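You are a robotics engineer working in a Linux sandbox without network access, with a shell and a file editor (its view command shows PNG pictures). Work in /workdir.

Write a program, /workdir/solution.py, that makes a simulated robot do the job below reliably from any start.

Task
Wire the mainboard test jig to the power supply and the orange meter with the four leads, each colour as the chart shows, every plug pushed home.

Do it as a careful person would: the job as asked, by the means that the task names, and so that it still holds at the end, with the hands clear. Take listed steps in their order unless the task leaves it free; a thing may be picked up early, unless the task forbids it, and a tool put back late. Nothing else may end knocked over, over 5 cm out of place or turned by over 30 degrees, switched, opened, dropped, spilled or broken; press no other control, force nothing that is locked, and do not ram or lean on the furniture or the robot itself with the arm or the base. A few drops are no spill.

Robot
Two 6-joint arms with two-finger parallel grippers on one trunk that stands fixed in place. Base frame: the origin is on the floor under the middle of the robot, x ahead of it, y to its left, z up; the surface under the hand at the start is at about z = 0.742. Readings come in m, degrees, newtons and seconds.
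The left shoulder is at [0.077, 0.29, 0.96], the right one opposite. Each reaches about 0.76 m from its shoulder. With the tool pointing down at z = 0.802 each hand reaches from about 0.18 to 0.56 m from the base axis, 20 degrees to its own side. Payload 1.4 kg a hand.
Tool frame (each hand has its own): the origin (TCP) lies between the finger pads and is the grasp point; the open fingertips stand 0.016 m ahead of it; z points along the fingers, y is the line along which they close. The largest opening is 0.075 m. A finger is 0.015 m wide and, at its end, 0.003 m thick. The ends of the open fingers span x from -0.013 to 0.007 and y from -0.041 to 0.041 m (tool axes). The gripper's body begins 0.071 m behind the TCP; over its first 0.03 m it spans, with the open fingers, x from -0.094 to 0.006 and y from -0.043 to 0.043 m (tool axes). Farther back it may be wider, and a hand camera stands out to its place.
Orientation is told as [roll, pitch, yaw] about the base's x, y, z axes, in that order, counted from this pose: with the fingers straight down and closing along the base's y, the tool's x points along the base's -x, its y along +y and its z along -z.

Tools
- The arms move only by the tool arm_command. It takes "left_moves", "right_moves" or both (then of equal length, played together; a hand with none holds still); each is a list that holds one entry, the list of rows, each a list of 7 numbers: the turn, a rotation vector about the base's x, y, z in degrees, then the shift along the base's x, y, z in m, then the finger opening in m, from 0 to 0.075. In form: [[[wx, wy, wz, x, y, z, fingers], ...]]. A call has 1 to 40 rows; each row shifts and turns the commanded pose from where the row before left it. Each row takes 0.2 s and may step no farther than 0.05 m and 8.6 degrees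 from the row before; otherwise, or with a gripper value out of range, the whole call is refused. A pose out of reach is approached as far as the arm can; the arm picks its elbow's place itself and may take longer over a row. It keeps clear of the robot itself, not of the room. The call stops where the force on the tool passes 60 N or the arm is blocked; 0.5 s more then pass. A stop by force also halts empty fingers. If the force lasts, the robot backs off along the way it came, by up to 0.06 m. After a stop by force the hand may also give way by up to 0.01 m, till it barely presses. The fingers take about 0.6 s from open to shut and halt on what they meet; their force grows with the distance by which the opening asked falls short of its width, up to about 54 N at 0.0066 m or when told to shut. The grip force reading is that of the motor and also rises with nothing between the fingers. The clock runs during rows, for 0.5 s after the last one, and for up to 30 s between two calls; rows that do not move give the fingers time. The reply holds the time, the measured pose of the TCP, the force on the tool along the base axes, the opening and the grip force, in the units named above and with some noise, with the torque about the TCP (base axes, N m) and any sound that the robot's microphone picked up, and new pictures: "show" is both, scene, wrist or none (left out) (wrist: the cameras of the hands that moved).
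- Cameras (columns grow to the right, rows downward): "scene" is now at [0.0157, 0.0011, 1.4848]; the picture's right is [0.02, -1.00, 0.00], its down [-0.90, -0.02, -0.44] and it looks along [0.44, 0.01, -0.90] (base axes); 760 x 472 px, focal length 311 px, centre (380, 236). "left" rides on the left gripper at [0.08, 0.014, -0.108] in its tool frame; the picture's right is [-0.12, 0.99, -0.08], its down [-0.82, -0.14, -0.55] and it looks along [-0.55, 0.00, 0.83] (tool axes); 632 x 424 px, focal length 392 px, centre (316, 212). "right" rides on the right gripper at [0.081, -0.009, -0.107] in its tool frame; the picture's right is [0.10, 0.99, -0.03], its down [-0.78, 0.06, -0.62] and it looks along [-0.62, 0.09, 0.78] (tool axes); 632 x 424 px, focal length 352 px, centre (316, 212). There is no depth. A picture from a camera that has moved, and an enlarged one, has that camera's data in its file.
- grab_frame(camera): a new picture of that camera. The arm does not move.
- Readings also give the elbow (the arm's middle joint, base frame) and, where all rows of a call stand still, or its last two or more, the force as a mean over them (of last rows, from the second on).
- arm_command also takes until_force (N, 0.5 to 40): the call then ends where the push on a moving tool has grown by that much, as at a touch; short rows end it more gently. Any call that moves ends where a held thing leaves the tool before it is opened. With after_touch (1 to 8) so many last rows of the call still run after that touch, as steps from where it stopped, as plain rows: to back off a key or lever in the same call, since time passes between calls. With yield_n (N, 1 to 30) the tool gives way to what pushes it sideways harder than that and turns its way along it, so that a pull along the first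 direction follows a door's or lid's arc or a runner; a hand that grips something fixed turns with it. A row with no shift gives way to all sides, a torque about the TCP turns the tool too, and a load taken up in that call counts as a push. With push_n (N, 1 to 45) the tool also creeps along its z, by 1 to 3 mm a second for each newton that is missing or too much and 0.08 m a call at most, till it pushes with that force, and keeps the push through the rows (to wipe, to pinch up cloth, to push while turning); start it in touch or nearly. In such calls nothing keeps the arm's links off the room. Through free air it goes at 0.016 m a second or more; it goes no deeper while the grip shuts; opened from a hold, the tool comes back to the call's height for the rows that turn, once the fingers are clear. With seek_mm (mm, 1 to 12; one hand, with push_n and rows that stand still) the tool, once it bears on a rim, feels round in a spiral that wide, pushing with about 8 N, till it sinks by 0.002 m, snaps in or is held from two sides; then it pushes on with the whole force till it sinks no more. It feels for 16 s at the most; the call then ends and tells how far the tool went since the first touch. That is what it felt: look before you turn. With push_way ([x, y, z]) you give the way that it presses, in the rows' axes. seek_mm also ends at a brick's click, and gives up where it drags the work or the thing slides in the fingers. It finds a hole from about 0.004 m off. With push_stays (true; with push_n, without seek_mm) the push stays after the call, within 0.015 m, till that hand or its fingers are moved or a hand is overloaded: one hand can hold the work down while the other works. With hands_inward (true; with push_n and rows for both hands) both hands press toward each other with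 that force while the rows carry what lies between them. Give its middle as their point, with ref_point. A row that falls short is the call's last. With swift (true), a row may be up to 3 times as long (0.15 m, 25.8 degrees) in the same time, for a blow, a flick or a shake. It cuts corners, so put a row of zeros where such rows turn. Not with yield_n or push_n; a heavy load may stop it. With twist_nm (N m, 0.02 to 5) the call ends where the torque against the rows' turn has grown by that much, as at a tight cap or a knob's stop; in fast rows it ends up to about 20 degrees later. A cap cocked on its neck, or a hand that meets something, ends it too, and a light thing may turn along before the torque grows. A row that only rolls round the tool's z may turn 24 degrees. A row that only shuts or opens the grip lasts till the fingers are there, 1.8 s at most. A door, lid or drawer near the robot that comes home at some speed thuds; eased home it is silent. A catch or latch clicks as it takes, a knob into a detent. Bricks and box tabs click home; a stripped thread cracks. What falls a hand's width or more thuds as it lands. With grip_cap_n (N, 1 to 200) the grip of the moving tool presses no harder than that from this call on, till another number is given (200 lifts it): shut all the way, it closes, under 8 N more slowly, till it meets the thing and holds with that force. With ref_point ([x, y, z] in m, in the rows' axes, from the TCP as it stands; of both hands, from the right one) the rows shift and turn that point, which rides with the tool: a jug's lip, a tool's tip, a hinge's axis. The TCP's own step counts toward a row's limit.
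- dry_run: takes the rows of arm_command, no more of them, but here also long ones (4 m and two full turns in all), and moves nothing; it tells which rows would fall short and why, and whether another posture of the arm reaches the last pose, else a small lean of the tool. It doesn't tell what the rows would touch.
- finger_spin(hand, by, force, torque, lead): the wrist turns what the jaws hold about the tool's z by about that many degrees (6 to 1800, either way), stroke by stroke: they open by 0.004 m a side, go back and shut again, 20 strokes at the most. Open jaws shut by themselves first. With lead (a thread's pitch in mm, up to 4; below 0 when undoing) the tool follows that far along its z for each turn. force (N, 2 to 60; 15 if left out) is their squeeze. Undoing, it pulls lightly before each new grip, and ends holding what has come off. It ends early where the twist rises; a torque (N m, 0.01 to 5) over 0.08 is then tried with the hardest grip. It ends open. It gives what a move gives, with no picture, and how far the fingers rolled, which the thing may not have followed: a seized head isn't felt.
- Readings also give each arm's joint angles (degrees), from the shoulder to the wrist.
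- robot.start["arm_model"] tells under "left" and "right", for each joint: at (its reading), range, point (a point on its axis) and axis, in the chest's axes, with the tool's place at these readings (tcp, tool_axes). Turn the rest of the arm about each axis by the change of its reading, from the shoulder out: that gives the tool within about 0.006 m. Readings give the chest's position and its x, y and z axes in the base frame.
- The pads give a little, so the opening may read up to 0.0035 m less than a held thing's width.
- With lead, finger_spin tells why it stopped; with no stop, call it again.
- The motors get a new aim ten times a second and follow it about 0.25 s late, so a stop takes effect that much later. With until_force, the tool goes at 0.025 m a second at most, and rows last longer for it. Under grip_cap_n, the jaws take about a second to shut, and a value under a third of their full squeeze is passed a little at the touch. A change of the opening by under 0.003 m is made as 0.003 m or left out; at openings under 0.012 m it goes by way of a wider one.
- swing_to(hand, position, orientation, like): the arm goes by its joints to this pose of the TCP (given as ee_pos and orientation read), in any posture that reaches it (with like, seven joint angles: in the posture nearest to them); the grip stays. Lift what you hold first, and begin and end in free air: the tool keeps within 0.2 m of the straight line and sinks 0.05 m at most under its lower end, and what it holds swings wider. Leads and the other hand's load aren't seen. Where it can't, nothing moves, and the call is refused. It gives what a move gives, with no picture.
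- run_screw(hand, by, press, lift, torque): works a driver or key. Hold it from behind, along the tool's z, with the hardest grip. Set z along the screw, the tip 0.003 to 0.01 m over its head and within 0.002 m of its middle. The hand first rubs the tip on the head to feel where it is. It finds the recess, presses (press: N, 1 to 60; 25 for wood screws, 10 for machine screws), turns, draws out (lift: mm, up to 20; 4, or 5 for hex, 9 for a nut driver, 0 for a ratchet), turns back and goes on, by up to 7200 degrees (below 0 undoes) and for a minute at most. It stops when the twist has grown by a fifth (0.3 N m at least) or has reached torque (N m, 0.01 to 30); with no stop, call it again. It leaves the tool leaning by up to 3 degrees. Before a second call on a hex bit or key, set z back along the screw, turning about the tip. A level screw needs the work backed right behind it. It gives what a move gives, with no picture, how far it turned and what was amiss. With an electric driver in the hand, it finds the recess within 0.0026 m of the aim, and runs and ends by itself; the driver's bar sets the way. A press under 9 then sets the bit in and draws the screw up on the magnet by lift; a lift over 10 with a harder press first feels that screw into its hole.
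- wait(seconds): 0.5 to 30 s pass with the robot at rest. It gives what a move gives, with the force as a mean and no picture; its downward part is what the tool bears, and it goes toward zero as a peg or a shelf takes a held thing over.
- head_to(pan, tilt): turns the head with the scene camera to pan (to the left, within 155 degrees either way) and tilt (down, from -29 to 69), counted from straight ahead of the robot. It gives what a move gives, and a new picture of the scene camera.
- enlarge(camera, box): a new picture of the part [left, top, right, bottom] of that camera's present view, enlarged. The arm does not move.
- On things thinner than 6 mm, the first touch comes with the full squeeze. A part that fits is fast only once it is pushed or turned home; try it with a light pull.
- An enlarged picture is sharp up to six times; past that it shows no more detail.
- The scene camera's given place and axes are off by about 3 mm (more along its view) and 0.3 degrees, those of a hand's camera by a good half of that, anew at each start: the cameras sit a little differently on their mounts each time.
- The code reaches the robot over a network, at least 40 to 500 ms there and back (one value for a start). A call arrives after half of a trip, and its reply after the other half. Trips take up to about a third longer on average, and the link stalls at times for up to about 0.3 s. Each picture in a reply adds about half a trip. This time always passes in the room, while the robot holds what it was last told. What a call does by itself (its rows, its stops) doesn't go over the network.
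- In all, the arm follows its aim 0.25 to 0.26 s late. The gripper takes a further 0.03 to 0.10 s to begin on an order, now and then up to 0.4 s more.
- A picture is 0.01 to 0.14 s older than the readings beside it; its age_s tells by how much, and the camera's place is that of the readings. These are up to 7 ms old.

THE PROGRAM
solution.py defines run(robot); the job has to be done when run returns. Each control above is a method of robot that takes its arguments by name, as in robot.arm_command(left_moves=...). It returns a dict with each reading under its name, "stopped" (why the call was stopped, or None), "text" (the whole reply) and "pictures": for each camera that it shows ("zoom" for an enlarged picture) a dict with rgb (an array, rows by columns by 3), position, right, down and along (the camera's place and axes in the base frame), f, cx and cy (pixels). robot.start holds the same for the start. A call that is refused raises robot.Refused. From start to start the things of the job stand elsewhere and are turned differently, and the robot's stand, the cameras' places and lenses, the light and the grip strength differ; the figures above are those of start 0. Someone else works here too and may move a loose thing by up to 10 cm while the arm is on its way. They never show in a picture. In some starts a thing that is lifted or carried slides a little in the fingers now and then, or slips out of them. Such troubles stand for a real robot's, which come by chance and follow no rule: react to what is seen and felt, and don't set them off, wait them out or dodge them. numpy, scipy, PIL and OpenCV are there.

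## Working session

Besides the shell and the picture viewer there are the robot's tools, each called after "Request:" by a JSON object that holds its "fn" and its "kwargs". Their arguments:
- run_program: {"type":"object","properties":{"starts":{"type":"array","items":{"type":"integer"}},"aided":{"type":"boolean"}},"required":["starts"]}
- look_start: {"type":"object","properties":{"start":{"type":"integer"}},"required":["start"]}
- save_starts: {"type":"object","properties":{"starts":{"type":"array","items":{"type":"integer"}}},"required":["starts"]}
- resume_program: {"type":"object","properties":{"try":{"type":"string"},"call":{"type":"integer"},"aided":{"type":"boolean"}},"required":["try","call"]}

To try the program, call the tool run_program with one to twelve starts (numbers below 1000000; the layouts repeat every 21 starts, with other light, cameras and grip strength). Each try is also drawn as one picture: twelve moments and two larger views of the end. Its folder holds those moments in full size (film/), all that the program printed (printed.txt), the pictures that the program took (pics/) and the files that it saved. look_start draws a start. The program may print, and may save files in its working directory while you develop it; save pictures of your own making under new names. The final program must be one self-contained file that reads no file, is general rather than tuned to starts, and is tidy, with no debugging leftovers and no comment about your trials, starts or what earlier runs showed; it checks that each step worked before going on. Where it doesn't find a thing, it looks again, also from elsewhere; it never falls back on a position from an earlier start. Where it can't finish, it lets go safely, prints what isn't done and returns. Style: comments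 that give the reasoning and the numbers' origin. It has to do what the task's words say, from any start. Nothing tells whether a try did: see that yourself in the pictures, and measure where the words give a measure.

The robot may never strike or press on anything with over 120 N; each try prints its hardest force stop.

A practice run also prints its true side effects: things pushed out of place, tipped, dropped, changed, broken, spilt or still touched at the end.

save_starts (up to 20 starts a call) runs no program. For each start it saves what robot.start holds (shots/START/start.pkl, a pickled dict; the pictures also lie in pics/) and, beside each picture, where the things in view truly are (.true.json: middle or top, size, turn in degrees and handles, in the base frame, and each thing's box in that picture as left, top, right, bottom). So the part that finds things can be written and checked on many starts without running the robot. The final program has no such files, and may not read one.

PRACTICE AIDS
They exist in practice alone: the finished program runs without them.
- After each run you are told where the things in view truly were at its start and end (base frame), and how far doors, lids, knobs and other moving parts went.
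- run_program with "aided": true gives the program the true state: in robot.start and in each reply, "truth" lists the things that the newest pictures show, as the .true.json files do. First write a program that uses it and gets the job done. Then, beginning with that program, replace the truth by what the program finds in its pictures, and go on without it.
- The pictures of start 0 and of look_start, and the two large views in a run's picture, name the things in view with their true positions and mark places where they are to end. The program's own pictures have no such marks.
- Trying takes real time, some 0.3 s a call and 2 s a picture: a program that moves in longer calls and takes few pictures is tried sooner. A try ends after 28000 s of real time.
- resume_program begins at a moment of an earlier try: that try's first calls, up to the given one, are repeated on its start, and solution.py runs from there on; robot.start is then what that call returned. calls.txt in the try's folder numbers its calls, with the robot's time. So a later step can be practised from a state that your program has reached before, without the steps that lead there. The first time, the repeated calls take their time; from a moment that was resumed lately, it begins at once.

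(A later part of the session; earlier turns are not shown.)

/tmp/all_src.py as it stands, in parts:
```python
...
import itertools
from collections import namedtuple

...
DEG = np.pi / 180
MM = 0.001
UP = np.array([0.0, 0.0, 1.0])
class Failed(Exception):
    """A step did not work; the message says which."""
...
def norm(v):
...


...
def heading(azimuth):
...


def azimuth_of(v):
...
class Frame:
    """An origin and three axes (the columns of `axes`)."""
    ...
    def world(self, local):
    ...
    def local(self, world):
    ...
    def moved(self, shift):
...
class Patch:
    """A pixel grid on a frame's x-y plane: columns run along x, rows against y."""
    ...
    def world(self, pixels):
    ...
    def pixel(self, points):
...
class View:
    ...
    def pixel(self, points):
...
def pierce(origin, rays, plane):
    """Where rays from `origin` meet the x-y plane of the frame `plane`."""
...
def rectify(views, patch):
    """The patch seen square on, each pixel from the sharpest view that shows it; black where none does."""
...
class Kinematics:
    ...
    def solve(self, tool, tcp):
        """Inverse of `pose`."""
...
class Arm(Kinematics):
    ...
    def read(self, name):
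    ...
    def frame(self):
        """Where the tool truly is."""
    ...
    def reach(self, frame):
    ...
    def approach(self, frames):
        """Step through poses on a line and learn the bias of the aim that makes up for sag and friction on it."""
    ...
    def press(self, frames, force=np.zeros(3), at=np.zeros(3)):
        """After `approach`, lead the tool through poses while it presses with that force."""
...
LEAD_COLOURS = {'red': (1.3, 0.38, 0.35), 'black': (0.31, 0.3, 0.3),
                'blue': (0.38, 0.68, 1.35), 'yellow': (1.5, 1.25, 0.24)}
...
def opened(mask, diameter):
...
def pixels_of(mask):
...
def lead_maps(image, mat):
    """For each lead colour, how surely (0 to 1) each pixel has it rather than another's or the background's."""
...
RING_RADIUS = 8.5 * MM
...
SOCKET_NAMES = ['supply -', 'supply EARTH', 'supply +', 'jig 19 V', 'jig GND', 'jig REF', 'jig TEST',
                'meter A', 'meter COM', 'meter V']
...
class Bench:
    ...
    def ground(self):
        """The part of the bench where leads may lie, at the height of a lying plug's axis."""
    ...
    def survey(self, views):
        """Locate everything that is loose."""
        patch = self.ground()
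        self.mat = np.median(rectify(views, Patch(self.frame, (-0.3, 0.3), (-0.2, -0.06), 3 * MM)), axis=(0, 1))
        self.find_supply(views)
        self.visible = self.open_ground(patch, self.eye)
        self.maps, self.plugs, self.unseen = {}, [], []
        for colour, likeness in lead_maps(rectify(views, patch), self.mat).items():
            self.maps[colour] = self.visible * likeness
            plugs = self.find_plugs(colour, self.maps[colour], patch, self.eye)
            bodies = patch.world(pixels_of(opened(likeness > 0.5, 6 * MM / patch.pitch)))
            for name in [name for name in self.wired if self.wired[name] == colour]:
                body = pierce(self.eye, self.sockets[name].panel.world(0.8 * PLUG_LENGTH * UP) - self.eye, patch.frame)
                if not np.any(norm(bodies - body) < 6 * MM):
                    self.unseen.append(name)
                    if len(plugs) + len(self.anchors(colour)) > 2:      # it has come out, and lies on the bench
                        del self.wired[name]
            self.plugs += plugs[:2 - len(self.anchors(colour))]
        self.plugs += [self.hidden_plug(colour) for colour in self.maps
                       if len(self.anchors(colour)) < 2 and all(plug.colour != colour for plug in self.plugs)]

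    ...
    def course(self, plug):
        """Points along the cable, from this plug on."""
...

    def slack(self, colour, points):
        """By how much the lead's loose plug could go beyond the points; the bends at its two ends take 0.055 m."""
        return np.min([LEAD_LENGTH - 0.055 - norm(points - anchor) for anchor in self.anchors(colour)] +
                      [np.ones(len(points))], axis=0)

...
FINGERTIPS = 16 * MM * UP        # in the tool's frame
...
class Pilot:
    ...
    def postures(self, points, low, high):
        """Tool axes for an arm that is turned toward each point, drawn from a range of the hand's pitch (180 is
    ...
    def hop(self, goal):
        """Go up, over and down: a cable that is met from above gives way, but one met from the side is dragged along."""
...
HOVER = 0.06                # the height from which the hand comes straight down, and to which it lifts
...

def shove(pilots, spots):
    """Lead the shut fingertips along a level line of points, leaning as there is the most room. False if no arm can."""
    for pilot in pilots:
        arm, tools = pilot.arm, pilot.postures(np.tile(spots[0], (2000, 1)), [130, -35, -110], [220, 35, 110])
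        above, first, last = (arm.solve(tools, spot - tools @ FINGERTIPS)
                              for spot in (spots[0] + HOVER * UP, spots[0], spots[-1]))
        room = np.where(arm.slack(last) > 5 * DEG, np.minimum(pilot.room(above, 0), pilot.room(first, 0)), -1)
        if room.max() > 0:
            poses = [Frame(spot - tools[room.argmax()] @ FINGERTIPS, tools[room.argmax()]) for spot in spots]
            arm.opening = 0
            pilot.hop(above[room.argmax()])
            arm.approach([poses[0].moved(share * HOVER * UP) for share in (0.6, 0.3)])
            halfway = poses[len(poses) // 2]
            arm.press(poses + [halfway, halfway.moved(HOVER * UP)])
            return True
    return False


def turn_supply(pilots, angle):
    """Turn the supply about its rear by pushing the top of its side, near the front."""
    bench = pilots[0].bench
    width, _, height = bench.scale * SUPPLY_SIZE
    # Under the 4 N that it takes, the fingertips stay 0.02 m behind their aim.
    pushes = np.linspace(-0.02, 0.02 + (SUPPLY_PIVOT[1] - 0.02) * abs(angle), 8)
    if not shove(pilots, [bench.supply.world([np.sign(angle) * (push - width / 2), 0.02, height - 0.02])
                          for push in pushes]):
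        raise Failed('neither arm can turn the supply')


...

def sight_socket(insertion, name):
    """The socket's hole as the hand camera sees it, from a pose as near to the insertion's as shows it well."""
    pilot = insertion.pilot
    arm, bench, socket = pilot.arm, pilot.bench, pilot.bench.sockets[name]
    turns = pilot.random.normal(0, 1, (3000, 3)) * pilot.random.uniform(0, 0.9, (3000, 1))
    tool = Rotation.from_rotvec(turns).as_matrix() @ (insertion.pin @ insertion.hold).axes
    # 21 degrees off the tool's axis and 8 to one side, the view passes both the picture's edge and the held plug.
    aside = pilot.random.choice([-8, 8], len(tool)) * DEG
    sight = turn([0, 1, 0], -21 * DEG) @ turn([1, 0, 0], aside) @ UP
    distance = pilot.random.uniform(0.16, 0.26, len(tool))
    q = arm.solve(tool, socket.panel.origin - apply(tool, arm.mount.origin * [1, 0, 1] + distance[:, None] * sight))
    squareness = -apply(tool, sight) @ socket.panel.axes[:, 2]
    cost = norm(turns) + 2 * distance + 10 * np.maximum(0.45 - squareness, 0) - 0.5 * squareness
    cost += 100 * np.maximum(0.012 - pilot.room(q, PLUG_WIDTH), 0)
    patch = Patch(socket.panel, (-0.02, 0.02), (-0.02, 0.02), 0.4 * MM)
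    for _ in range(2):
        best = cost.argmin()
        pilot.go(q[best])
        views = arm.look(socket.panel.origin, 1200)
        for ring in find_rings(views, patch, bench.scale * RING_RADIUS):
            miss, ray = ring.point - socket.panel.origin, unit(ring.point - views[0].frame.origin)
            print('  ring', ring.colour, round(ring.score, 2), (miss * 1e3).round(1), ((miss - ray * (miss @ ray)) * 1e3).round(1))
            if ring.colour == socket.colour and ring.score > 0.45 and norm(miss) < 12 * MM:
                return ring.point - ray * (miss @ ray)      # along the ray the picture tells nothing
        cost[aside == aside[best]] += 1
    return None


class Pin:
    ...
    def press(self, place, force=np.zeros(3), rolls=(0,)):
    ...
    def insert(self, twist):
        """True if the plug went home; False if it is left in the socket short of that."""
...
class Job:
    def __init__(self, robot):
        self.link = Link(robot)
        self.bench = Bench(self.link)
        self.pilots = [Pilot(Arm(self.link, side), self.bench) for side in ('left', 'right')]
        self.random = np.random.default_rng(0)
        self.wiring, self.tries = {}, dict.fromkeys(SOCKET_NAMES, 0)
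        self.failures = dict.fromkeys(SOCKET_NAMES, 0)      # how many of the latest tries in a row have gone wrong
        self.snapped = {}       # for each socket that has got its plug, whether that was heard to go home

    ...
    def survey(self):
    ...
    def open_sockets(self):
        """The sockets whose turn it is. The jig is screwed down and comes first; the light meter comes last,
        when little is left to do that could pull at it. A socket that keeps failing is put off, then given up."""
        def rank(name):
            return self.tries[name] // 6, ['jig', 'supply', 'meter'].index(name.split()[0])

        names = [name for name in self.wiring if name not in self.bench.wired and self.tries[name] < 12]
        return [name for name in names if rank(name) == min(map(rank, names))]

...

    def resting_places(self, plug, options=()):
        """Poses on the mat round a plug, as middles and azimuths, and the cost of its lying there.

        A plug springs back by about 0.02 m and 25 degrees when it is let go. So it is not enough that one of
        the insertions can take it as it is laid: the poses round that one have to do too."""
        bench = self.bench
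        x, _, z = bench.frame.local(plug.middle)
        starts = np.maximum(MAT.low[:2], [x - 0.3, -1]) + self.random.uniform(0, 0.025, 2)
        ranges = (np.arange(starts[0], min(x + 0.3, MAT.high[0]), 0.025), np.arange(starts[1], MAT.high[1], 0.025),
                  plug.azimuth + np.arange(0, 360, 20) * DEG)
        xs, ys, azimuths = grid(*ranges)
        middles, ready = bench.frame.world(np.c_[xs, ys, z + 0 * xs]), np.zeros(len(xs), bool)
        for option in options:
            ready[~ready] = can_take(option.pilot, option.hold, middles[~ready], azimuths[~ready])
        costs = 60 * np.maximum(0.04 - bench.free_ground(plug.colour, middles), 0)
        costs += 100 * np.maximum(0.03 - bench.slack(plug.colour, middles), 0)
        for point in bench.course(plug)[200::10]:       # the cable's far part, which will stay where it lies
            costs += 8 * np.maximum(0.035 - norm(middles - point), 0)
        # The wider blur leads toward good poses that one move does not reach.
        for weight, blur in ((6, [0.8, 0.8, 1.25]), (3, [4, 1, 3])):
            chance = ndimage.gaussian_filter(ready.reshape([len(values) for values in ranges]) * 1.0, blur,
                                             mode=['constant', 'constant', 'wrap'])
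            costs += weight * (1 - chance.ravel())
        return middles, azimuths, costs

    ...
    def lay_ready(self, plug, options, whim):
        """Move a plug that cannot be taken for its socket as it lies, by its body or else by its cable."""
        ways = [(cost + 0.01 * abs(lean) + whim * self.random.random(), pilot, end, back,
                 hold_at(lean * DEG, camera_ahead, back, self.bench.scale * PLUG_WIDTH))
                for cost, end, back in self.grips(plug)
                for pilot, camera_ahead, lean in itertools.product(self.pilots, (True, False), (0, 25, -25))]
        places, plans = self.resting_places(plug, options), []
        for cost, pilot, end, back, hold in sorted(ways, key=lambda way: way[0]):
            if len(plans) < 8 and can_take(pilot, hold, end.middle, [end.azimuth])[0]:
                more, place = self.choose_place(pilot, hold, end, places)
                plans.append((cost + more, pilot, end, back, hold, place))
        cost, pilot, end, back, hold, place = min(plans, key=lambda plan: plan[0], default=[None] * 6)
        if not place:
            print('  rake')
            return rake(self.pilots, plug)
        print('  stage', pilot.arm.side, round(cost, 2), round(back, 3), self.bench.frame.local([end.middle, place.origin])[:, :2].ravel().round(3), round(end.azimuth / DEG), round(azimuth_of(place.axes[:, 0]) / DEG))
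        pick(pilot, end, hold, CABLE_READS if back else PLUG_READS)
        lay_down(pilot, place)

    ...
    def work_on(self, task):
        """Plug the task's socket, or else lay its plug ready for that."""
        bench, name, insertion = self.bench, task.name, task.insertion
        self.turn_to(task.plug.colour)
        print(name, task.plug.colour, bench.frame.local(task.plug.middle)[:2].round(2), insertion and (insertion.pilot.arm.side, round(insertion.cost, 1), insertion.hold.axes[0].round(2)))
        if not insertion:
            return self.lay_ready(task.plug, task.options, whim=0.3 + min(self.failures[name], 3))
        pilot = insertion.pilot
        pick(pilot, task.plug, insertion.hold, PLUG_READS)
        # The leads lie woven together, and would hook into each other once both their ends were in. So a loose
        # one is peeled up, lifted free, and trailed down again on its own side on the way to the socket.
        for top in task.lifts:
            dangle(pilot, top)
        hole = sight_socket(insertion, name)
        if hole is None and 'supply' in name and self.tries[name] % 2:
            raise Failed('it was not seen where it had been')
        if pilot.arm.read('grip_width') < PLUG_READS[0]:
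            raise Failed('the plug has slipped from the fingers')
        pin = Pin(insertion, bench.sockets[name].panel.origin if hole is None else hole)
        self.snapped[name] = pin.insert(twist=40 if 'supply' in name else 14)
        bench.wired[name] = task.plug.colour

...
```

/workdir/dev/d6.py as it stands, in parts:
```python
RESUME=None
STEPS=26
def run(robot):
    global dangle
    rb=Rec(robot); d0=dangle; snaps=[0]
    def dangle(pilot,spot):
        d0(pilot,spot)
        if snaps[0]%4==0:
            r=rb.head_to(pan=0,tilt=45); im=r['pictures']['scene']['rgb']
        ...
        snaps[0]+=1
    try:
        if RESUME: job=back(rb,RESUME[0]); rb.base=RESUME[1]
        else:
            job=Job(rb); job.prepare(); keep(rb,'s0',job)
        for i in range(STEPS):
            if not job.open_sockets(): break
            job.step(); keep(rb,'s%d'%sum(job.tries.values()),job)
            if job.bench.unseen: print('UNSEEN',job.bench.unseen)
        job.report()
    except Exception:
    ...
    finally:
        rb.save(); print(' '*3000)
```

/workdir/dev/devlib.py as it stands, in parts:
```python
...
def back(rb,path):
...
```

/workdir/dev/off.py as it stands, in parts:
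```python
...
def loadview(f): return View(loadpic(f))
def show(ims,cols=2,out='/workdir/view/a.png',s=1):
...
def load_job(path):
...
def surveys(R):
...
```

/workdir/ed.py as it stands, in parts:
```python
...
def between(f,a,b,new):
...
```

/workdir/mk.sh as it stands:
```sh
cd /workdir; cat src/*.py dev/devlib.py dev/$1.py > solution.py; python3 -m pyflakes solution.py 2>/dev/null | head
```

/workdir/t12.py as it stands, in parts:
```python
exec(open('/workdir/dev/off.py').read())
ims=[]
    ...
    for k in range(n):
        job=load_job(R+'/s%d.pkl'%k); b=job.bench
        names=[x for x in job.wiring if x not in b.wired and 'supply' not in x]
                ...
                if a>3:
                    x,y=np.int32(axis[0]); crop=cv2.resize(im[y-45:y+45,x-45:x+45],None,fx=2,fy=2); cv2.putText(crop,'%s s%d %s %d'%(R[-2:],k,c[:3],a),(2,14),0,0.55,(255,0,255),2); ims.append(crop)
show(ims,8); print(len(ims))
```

View /workdir/view/a.png

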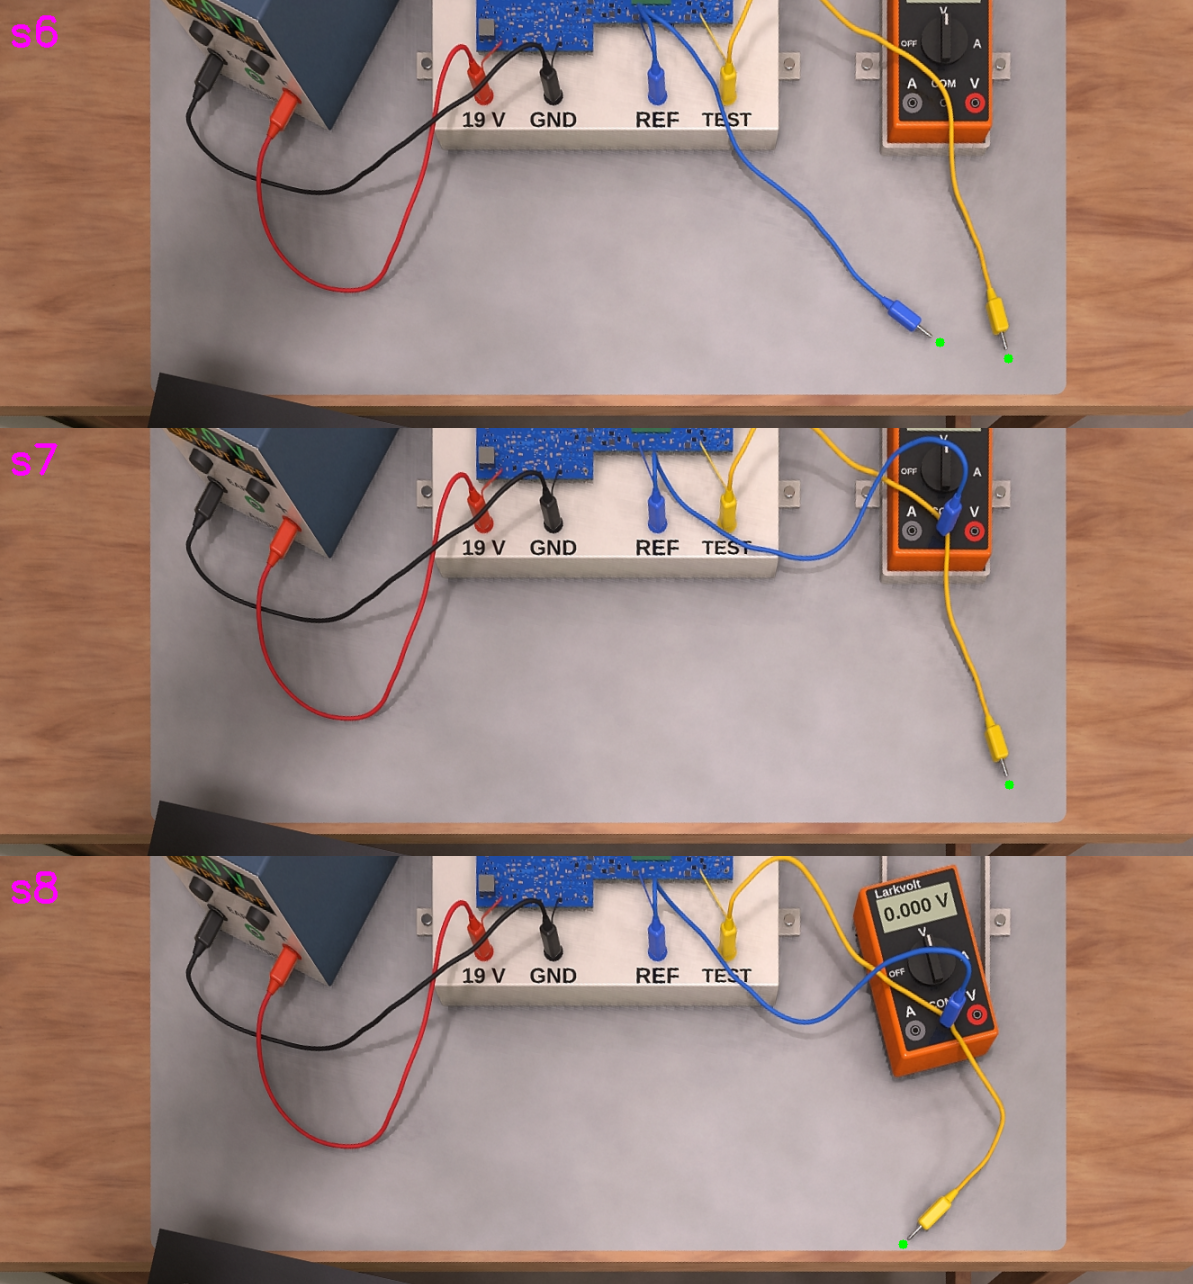

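```bash
cd /workdir && cat > e1.py <<'EOF'
import sys; sys.path.insert(0,'/workdir'); from ed import *
sub('e_bench','''        self.maps, self.plugs, self.unseen = {}, [], []
        for colour, likeness in lead_maps(rectify(views, patch), self.mat).items():
            self.maps[colour] = self.visible * likeness
''','''        self.maps, self.cables, self.plugs, self.unseen = {}, {}, [], []
        for colour, likeness in lead_maps(rectify(views, patch), self.mat).items():
            self.maps[colour] = self.visible * likeness
            self.cables[colour] = patch.world(pixels_of(opened(likeness > 0.5, 3)))
''')
sub('e_bench','''    def slack(self, colour, points):''','''    def cable_over(self, name, colour):
        """The place and heading of another lead's cable that a plug of this colour would pinch in the socket, or None."""
        panel, ring = self.sockets[name]
        for other in sorted(set(LEAD_COLOURS) - {colour, ring, 'black'}):       # the holes themselves are black
            points = pierce(self.eye, self.cables[other] - self.eye, panel.moved(4 * MM * panel.axes[:, 2]))
            gaps = norm(panel.local(points)[:, :2])
            if np.sum(gaps < RING_RADIUS) > 10:         # a plug's corners reach as far as the ring
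                near = points[gaps < 15 * MM]
                return near.mean(0), azimuth_of(np.linalg.eigh(np.cov(near.T))[1][:, -1])
        return None

    def slack(self, colour, points):''')
between('i_skill','def shove(','def turn_supply(','''def shove(pilots, spots, free=1):
    """Lead the shut fingertips along a level line of points, the first `free` of which are to touch no device.

    The hand leans as there is the most room. False if no arm can do it."""
    for pilot in pilots:
        arm, tools = pilot.arm, pilot.postures(np.tile(spots[0], (2000, 1)), [130, -35, -110], [220, 35, 110])
        room = np.where(arm.slack(arm.solve(tools, spots[-1] - tools @ FINGERTIPS)) > 5 * DEG, 1.0, -1)
        for spot in [spots[0] + HOVER * UP, *spots[:free]]:
            tools, room = tools[room > 0], room[room > 0]
            if len(tools):
                room = np.minimum(room, pilot.room(arm.solve(tools, spot - tools @ FINGERTIPS), 0))
        if np.any(room > 0):
            poses = [Frame(spot - tools[room.argmax()] @ FINGERTIPS, tools[room.argmax()]) for spot in spots]
            arm.opening = 0
            pilot.hop(arm.reach(poses[0].moved(HOVER * UP)))
            arm.approach([poses[0].moved(share * HOVER * UP) for share in (0.6, 0.35, 0.2)])
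            halfway = poses[len(poses) // 2]
            arm.press(poses + [halfway, halfway.moved(HOVER * UP)])
            return True
    return False


''')
sub('i_skill','''def sight_socket(''','''def wipe_off(pilots, point, azimuth):
    """Push a cable sideways off a panel, and as nearly as may be toward the mat's middle, which gives it slack."""
    ways = heading(azimuth + np.array([-135, -110, -90, -70, -45, 45, 70, 90, 110, 135]) * DEG)
    ways = ways[np.argsort(ways @ (point - pilots[0].bench.frame.world([0, -0.15, 0])))]
    if not any(shove(pilots, point - 2 * MM * UP + np.outer(np.linspace(-0.012, length, 8), way), free=8)
               for length in (0.07, 0.025) for way in ways):
        raise Failed('the cable that lies across it is out of reach')


def sight_socket(''')
sub('j_job','''    def resting_places(self, plug, options=()):
        """Poses on the mat round a plug, as middles and azimuths, and the cost of its lying there.
''','''    def resting_places(self, plug, options=(), avoid=()):
        """Poses on the mat round a plug, as middles and azimuths, and the cost of its lying there.
''')
sub('j_job','''        for point in bench.course(plug)[200::10]:       # the cable's far part, which will stay where it lies
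''','''        for point in avoid:
''')
sub('j_job','''        places, plans = self.resting_places(plug, options), []
''','''        # Beyond its first 0.16 m the cable will stay where it lies, and the plug should not be laid on it.
        places, plans = self.resting_places(plug, options, avoid=self.bench.course(plug)[200::10]), []
''')
sub('j_job','''        if not insertion:
            return self.lay_ready(''','''        cable = 'supply' not in name and self.wipes[name] < 2 and bench.cable_over(name, task.plug.colour)
        if cable:       # what still seems to lie there after two wipes arches high above the socket
            self.wipes[name] += 1
            print('  wipe', cable)
            return wipe_off(self.pilots, *cable)
        if not insertion:
            return self.lay_ready(''')
sub('j_job','''        self.wiring, self.tries = {}, dict.fromkeys(SOCKET_NAMES, 0)
        self.failures = dict.fromkeys(SOCKET_NAMES, 0)      # how many of the latest tries in a row have gone wrong
''','''        self.wiring, self.tries, self.wipes = {}, Counter(), Counter()
        self.failures = Counter()       # for each socket, how many of the latest tries in a row have gone wrong
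''')
sub('a_geom','from collections import namedtuple','from collections import Counter, namedtuple')
sub('j_job',"self.tries[name] // 6,","self.tries[name] // 8,")
sub('j_job',"self.tries[name] < 12]","self.tries[name] < 16]")
EOF
python3 e1.py && cat > t13.py <<'EOF'
exec(open('/workdir/dev/off.py').read())
ims=[]
for R in sys.argv[1:]:
    G=surveys(R); n=len(glob.glob(R+'/s*.pkl')); G=G[-n:]
    for k in range(n):
        job=load_job(R+'/s%d.pkl'%k); b=job.bench
        names=[x for x in job.wiring if x not in b.wired and 'supply' not in x]
        if not names: continue
        P=Patch(b.ground().frame,(-0.2,0.45),(-0.06,0.1),0.8*MM); im=rectify([loadview(f) for f in G[k]],P)
        b.cables={c:P.world(pixels_of(opened(m>0.5,3))) for c,m in lead_maps(im,b.mat).items()}
        for name in names:
            c=b.cable_over(name,job.wiring[name])
            if c:
                x,y=np.int32(P.pixel(pierce(b.eye,b.sockets[name].panel.origin-b.eye,P.frame)))
                crop=cv2.resize(im[y-45:y+45,x-45:x+45],None,fx=2,fy=2); cv2.putText(crop,'%s s%d %s %d'%(R[-2:],k,name[-3:],(c[1]-azimuth_of(b.frame.axes[:,0]))/DEG%180),(2,14),0,0.55,(255,0,255),2); ims.append(crop)
show(ims,8); print(len(ims))
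EOF
time python3 t13.py runs/051_start*
```

```text
6
real	0m22.380s
user	0m21.386s
sys	0m1.399s
```

View /workdir/view/a.png

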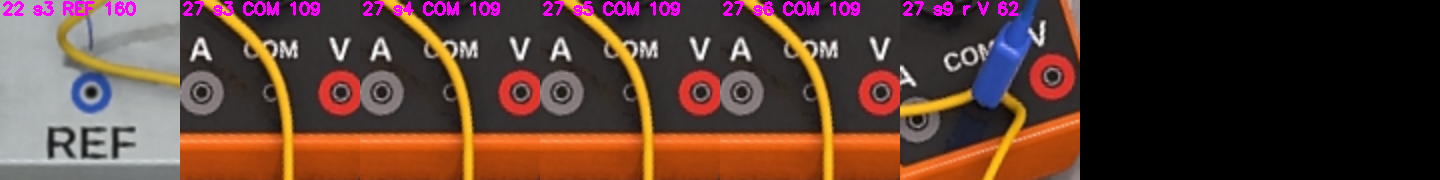

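```bash
cd /workdir && python3 - <<'EOF'
s=open('dev/d6.py').read()
s=s.replace("RESUME=None","RESUME=('/workdir/runs/051_start27/s6.pkl',512)").replace('STEPS=26','STEPS=5')
s=s.replace("        if RESUME: job=back(rb,RESUME[0]); rb.base=RESUME[1]\n","""        if RESUME:
            job=back(rb,RESUME[0]); rb.base=RESUME[1]
            for p in job.pilots:
                if len(p.arm.error)<24: p.arm.error=np.r_[p.arm.error,np.zeros(6)]; p.arm.limits[2,0]=18*DEG
            for k in ('failures','wipes'):
                if not hasattr(job,k): setattr(job,k,Counter())
            job.survey()
""")
open('dev/d6.py','w').write(s)
EOF
bash mk.sh d6
```

```text
(no output)
```

Request:
{"fn": "resume_program", "kwargs": {"try": "051_start27", "call": 512}}

```text
start 27: the program ran to its end; ended at 1234 s after 199 calls; force stops 0; side effects: none; picture: runs/052_start27/film.png
truly, at the start (base frame, m): red patch lead middle [0.385, 0.296, 0.734]; red banana plug middle [0.329, 0.527, 0.737], turned 15.0 degrees; red banana plug middle [0.453, 0.068, 0.737], turned 15.0 degrees; yellow patch lead middle [0.431, 0.023, 0.734]; yellow banana plug middle [0.33, 0.191, 0.737], turned 39.0 degrees; yellow banana plug middle [0.478, -0.168, 0.737], turned -9.0 degrees; black patch lead middle [0.316, 0.156, 0.735]; black banana plug middle [0.326, 0.349, 0.737], turned 46.0 degrees; black banana plug middle [0.336, -0.053, 0.737], turned 33.0 degrees; blue patch lead middle [0.358, 0.008, 0.735]; blue banana plug middle [0.26, 0.209, 0.737], turned -7.0 degrees; blue banana plug middle [0.516, -0.167, 0.738], turned 36.0 degrees; small power supply middle [0.502, 0.457, 0.796], turned -105.0 degrees
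truly, at the end (base frame, m): red patch lead middle [0.364, 0.356, 0.773]; red banana plug middle [0.432, 0.439, 0.765], turned -106.0 degrees; red banana plug middle [0.477, 0.279, 0.769], turned -29.0 degrees; yellow patch lead middle [0.561, -0.038, 0.819]; yellow banana plug middle [0.522, 0.075, 0.769], turned 123.0 degrees; yellow banana plug middle [0.56, -0.135, 0.773], turned -54.0 degrees; black patch lead middle [0.407, 0.365, 0.783]; black banana plug middle [0.45, 0.509, 0.765], turned 75.0 degrees; black banana plug middle [0.49, 0.22, 0.769], turned -30.0 degrees; blue patch lead middle [0.532, 0.018, 0.784]; blue banana plug middle [0.509, 0.133, 0.769], turned 63.0 degrees; blue banana plug middle [0.554, -0.109, 0.772], turned 55.0 degrees
truly, parts that move: door lever turns from 0 (shut) to 40 (open) degrees: -0 at the start, -0 to -0 on the way, -0 at the end
```

```bash
cd /workdir && W=300 python3 ins.py runs/052_start27; ls runs/052_start27; python3 surv.py runs/052_start27 7,8,9 0.7 1
```

```text
== runs/052_start27
meter COM blue [ 0.26 -0.18] ('left', 0.3, ([0.87, 0.  , 0.48]))
  wipe (([ 0.5544, -0.1057,  0.7707]), -2.5773462482638365)
 <s7@535> meter COM blue [ 0.26 -0.18] ('left', 0.3, ([0.87, 0.  , 0.48]))
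   g10.9 r0.59[-0.4 -1.4 0.8]      |t -4 -1 0 1 2 2 |s(0) 2.7 2.7 3.4 3.9 3.9 3.5 3.8 3.1 3.8 4.0 4.0 3.9 3.8 |t -21 -4 -1 1 2 2 3 |s(2) 3.2 3.2 3.3 4.0 3.6 4.2 6.6 7.1 |p(2.1,-1.3) 12 14 16 17 19 22 |uF14/7 19
 <s8@616> meter V yellow [ 0.34 -0.18] None
  stage right 2.33 0 [ 0.345 -0.179  0.3   -0.203] 222 142
   g10.9 <s9@654> meter V yellow [ 0.3  -0.21] ('right', 0.0, ([0.87, 0.  , 0.48]))
   g11.2 r0.79[ 0.4 -0.7 -0.4]      |t -5 -2 -0 -0 0 |s(-1) 0.2 0.2 0.6 0.9 1.1 0.7 2.3 3.7 5.0 |p(0.9,-0.4) 8 11 13 14 16 18 |uF12/8 15
 <s10@711> All eight plugs are home.
calls.txt
film
film.png
log.pkl
pics
printed.txt
s10.pkl
s7.pkl
s8.pkl
s9.pkl
solution.py
```

View /workdir/view/a.png

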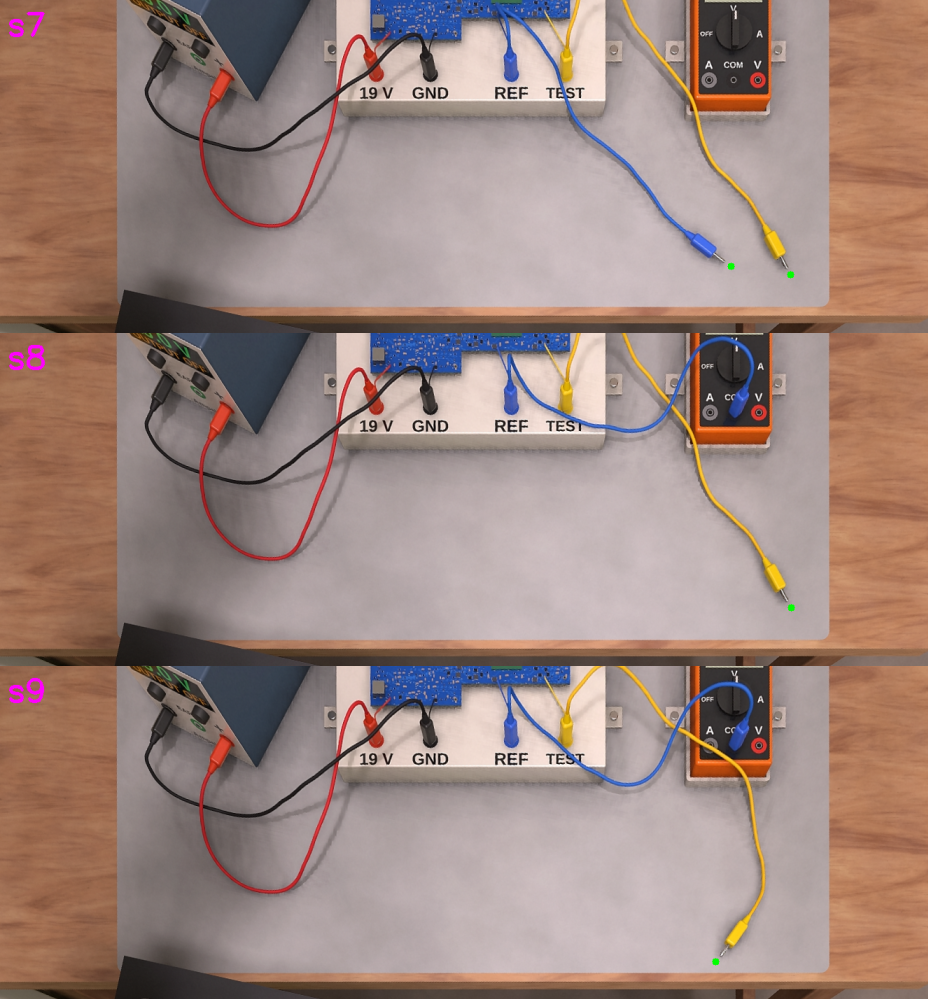

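```bash
cd /workdir && sed -i "s/^RESUME=.*/RESUME=None/; s/^STEPS=.*/STEPS=40/" dev/d6.py && bash mk.sh d6 && rm -rf old/src_053 && cp -r src old/src_053 && df -h /workdir | tail -1
```

```text
/dev/vda        252G  9.1G   73G  12% /
```

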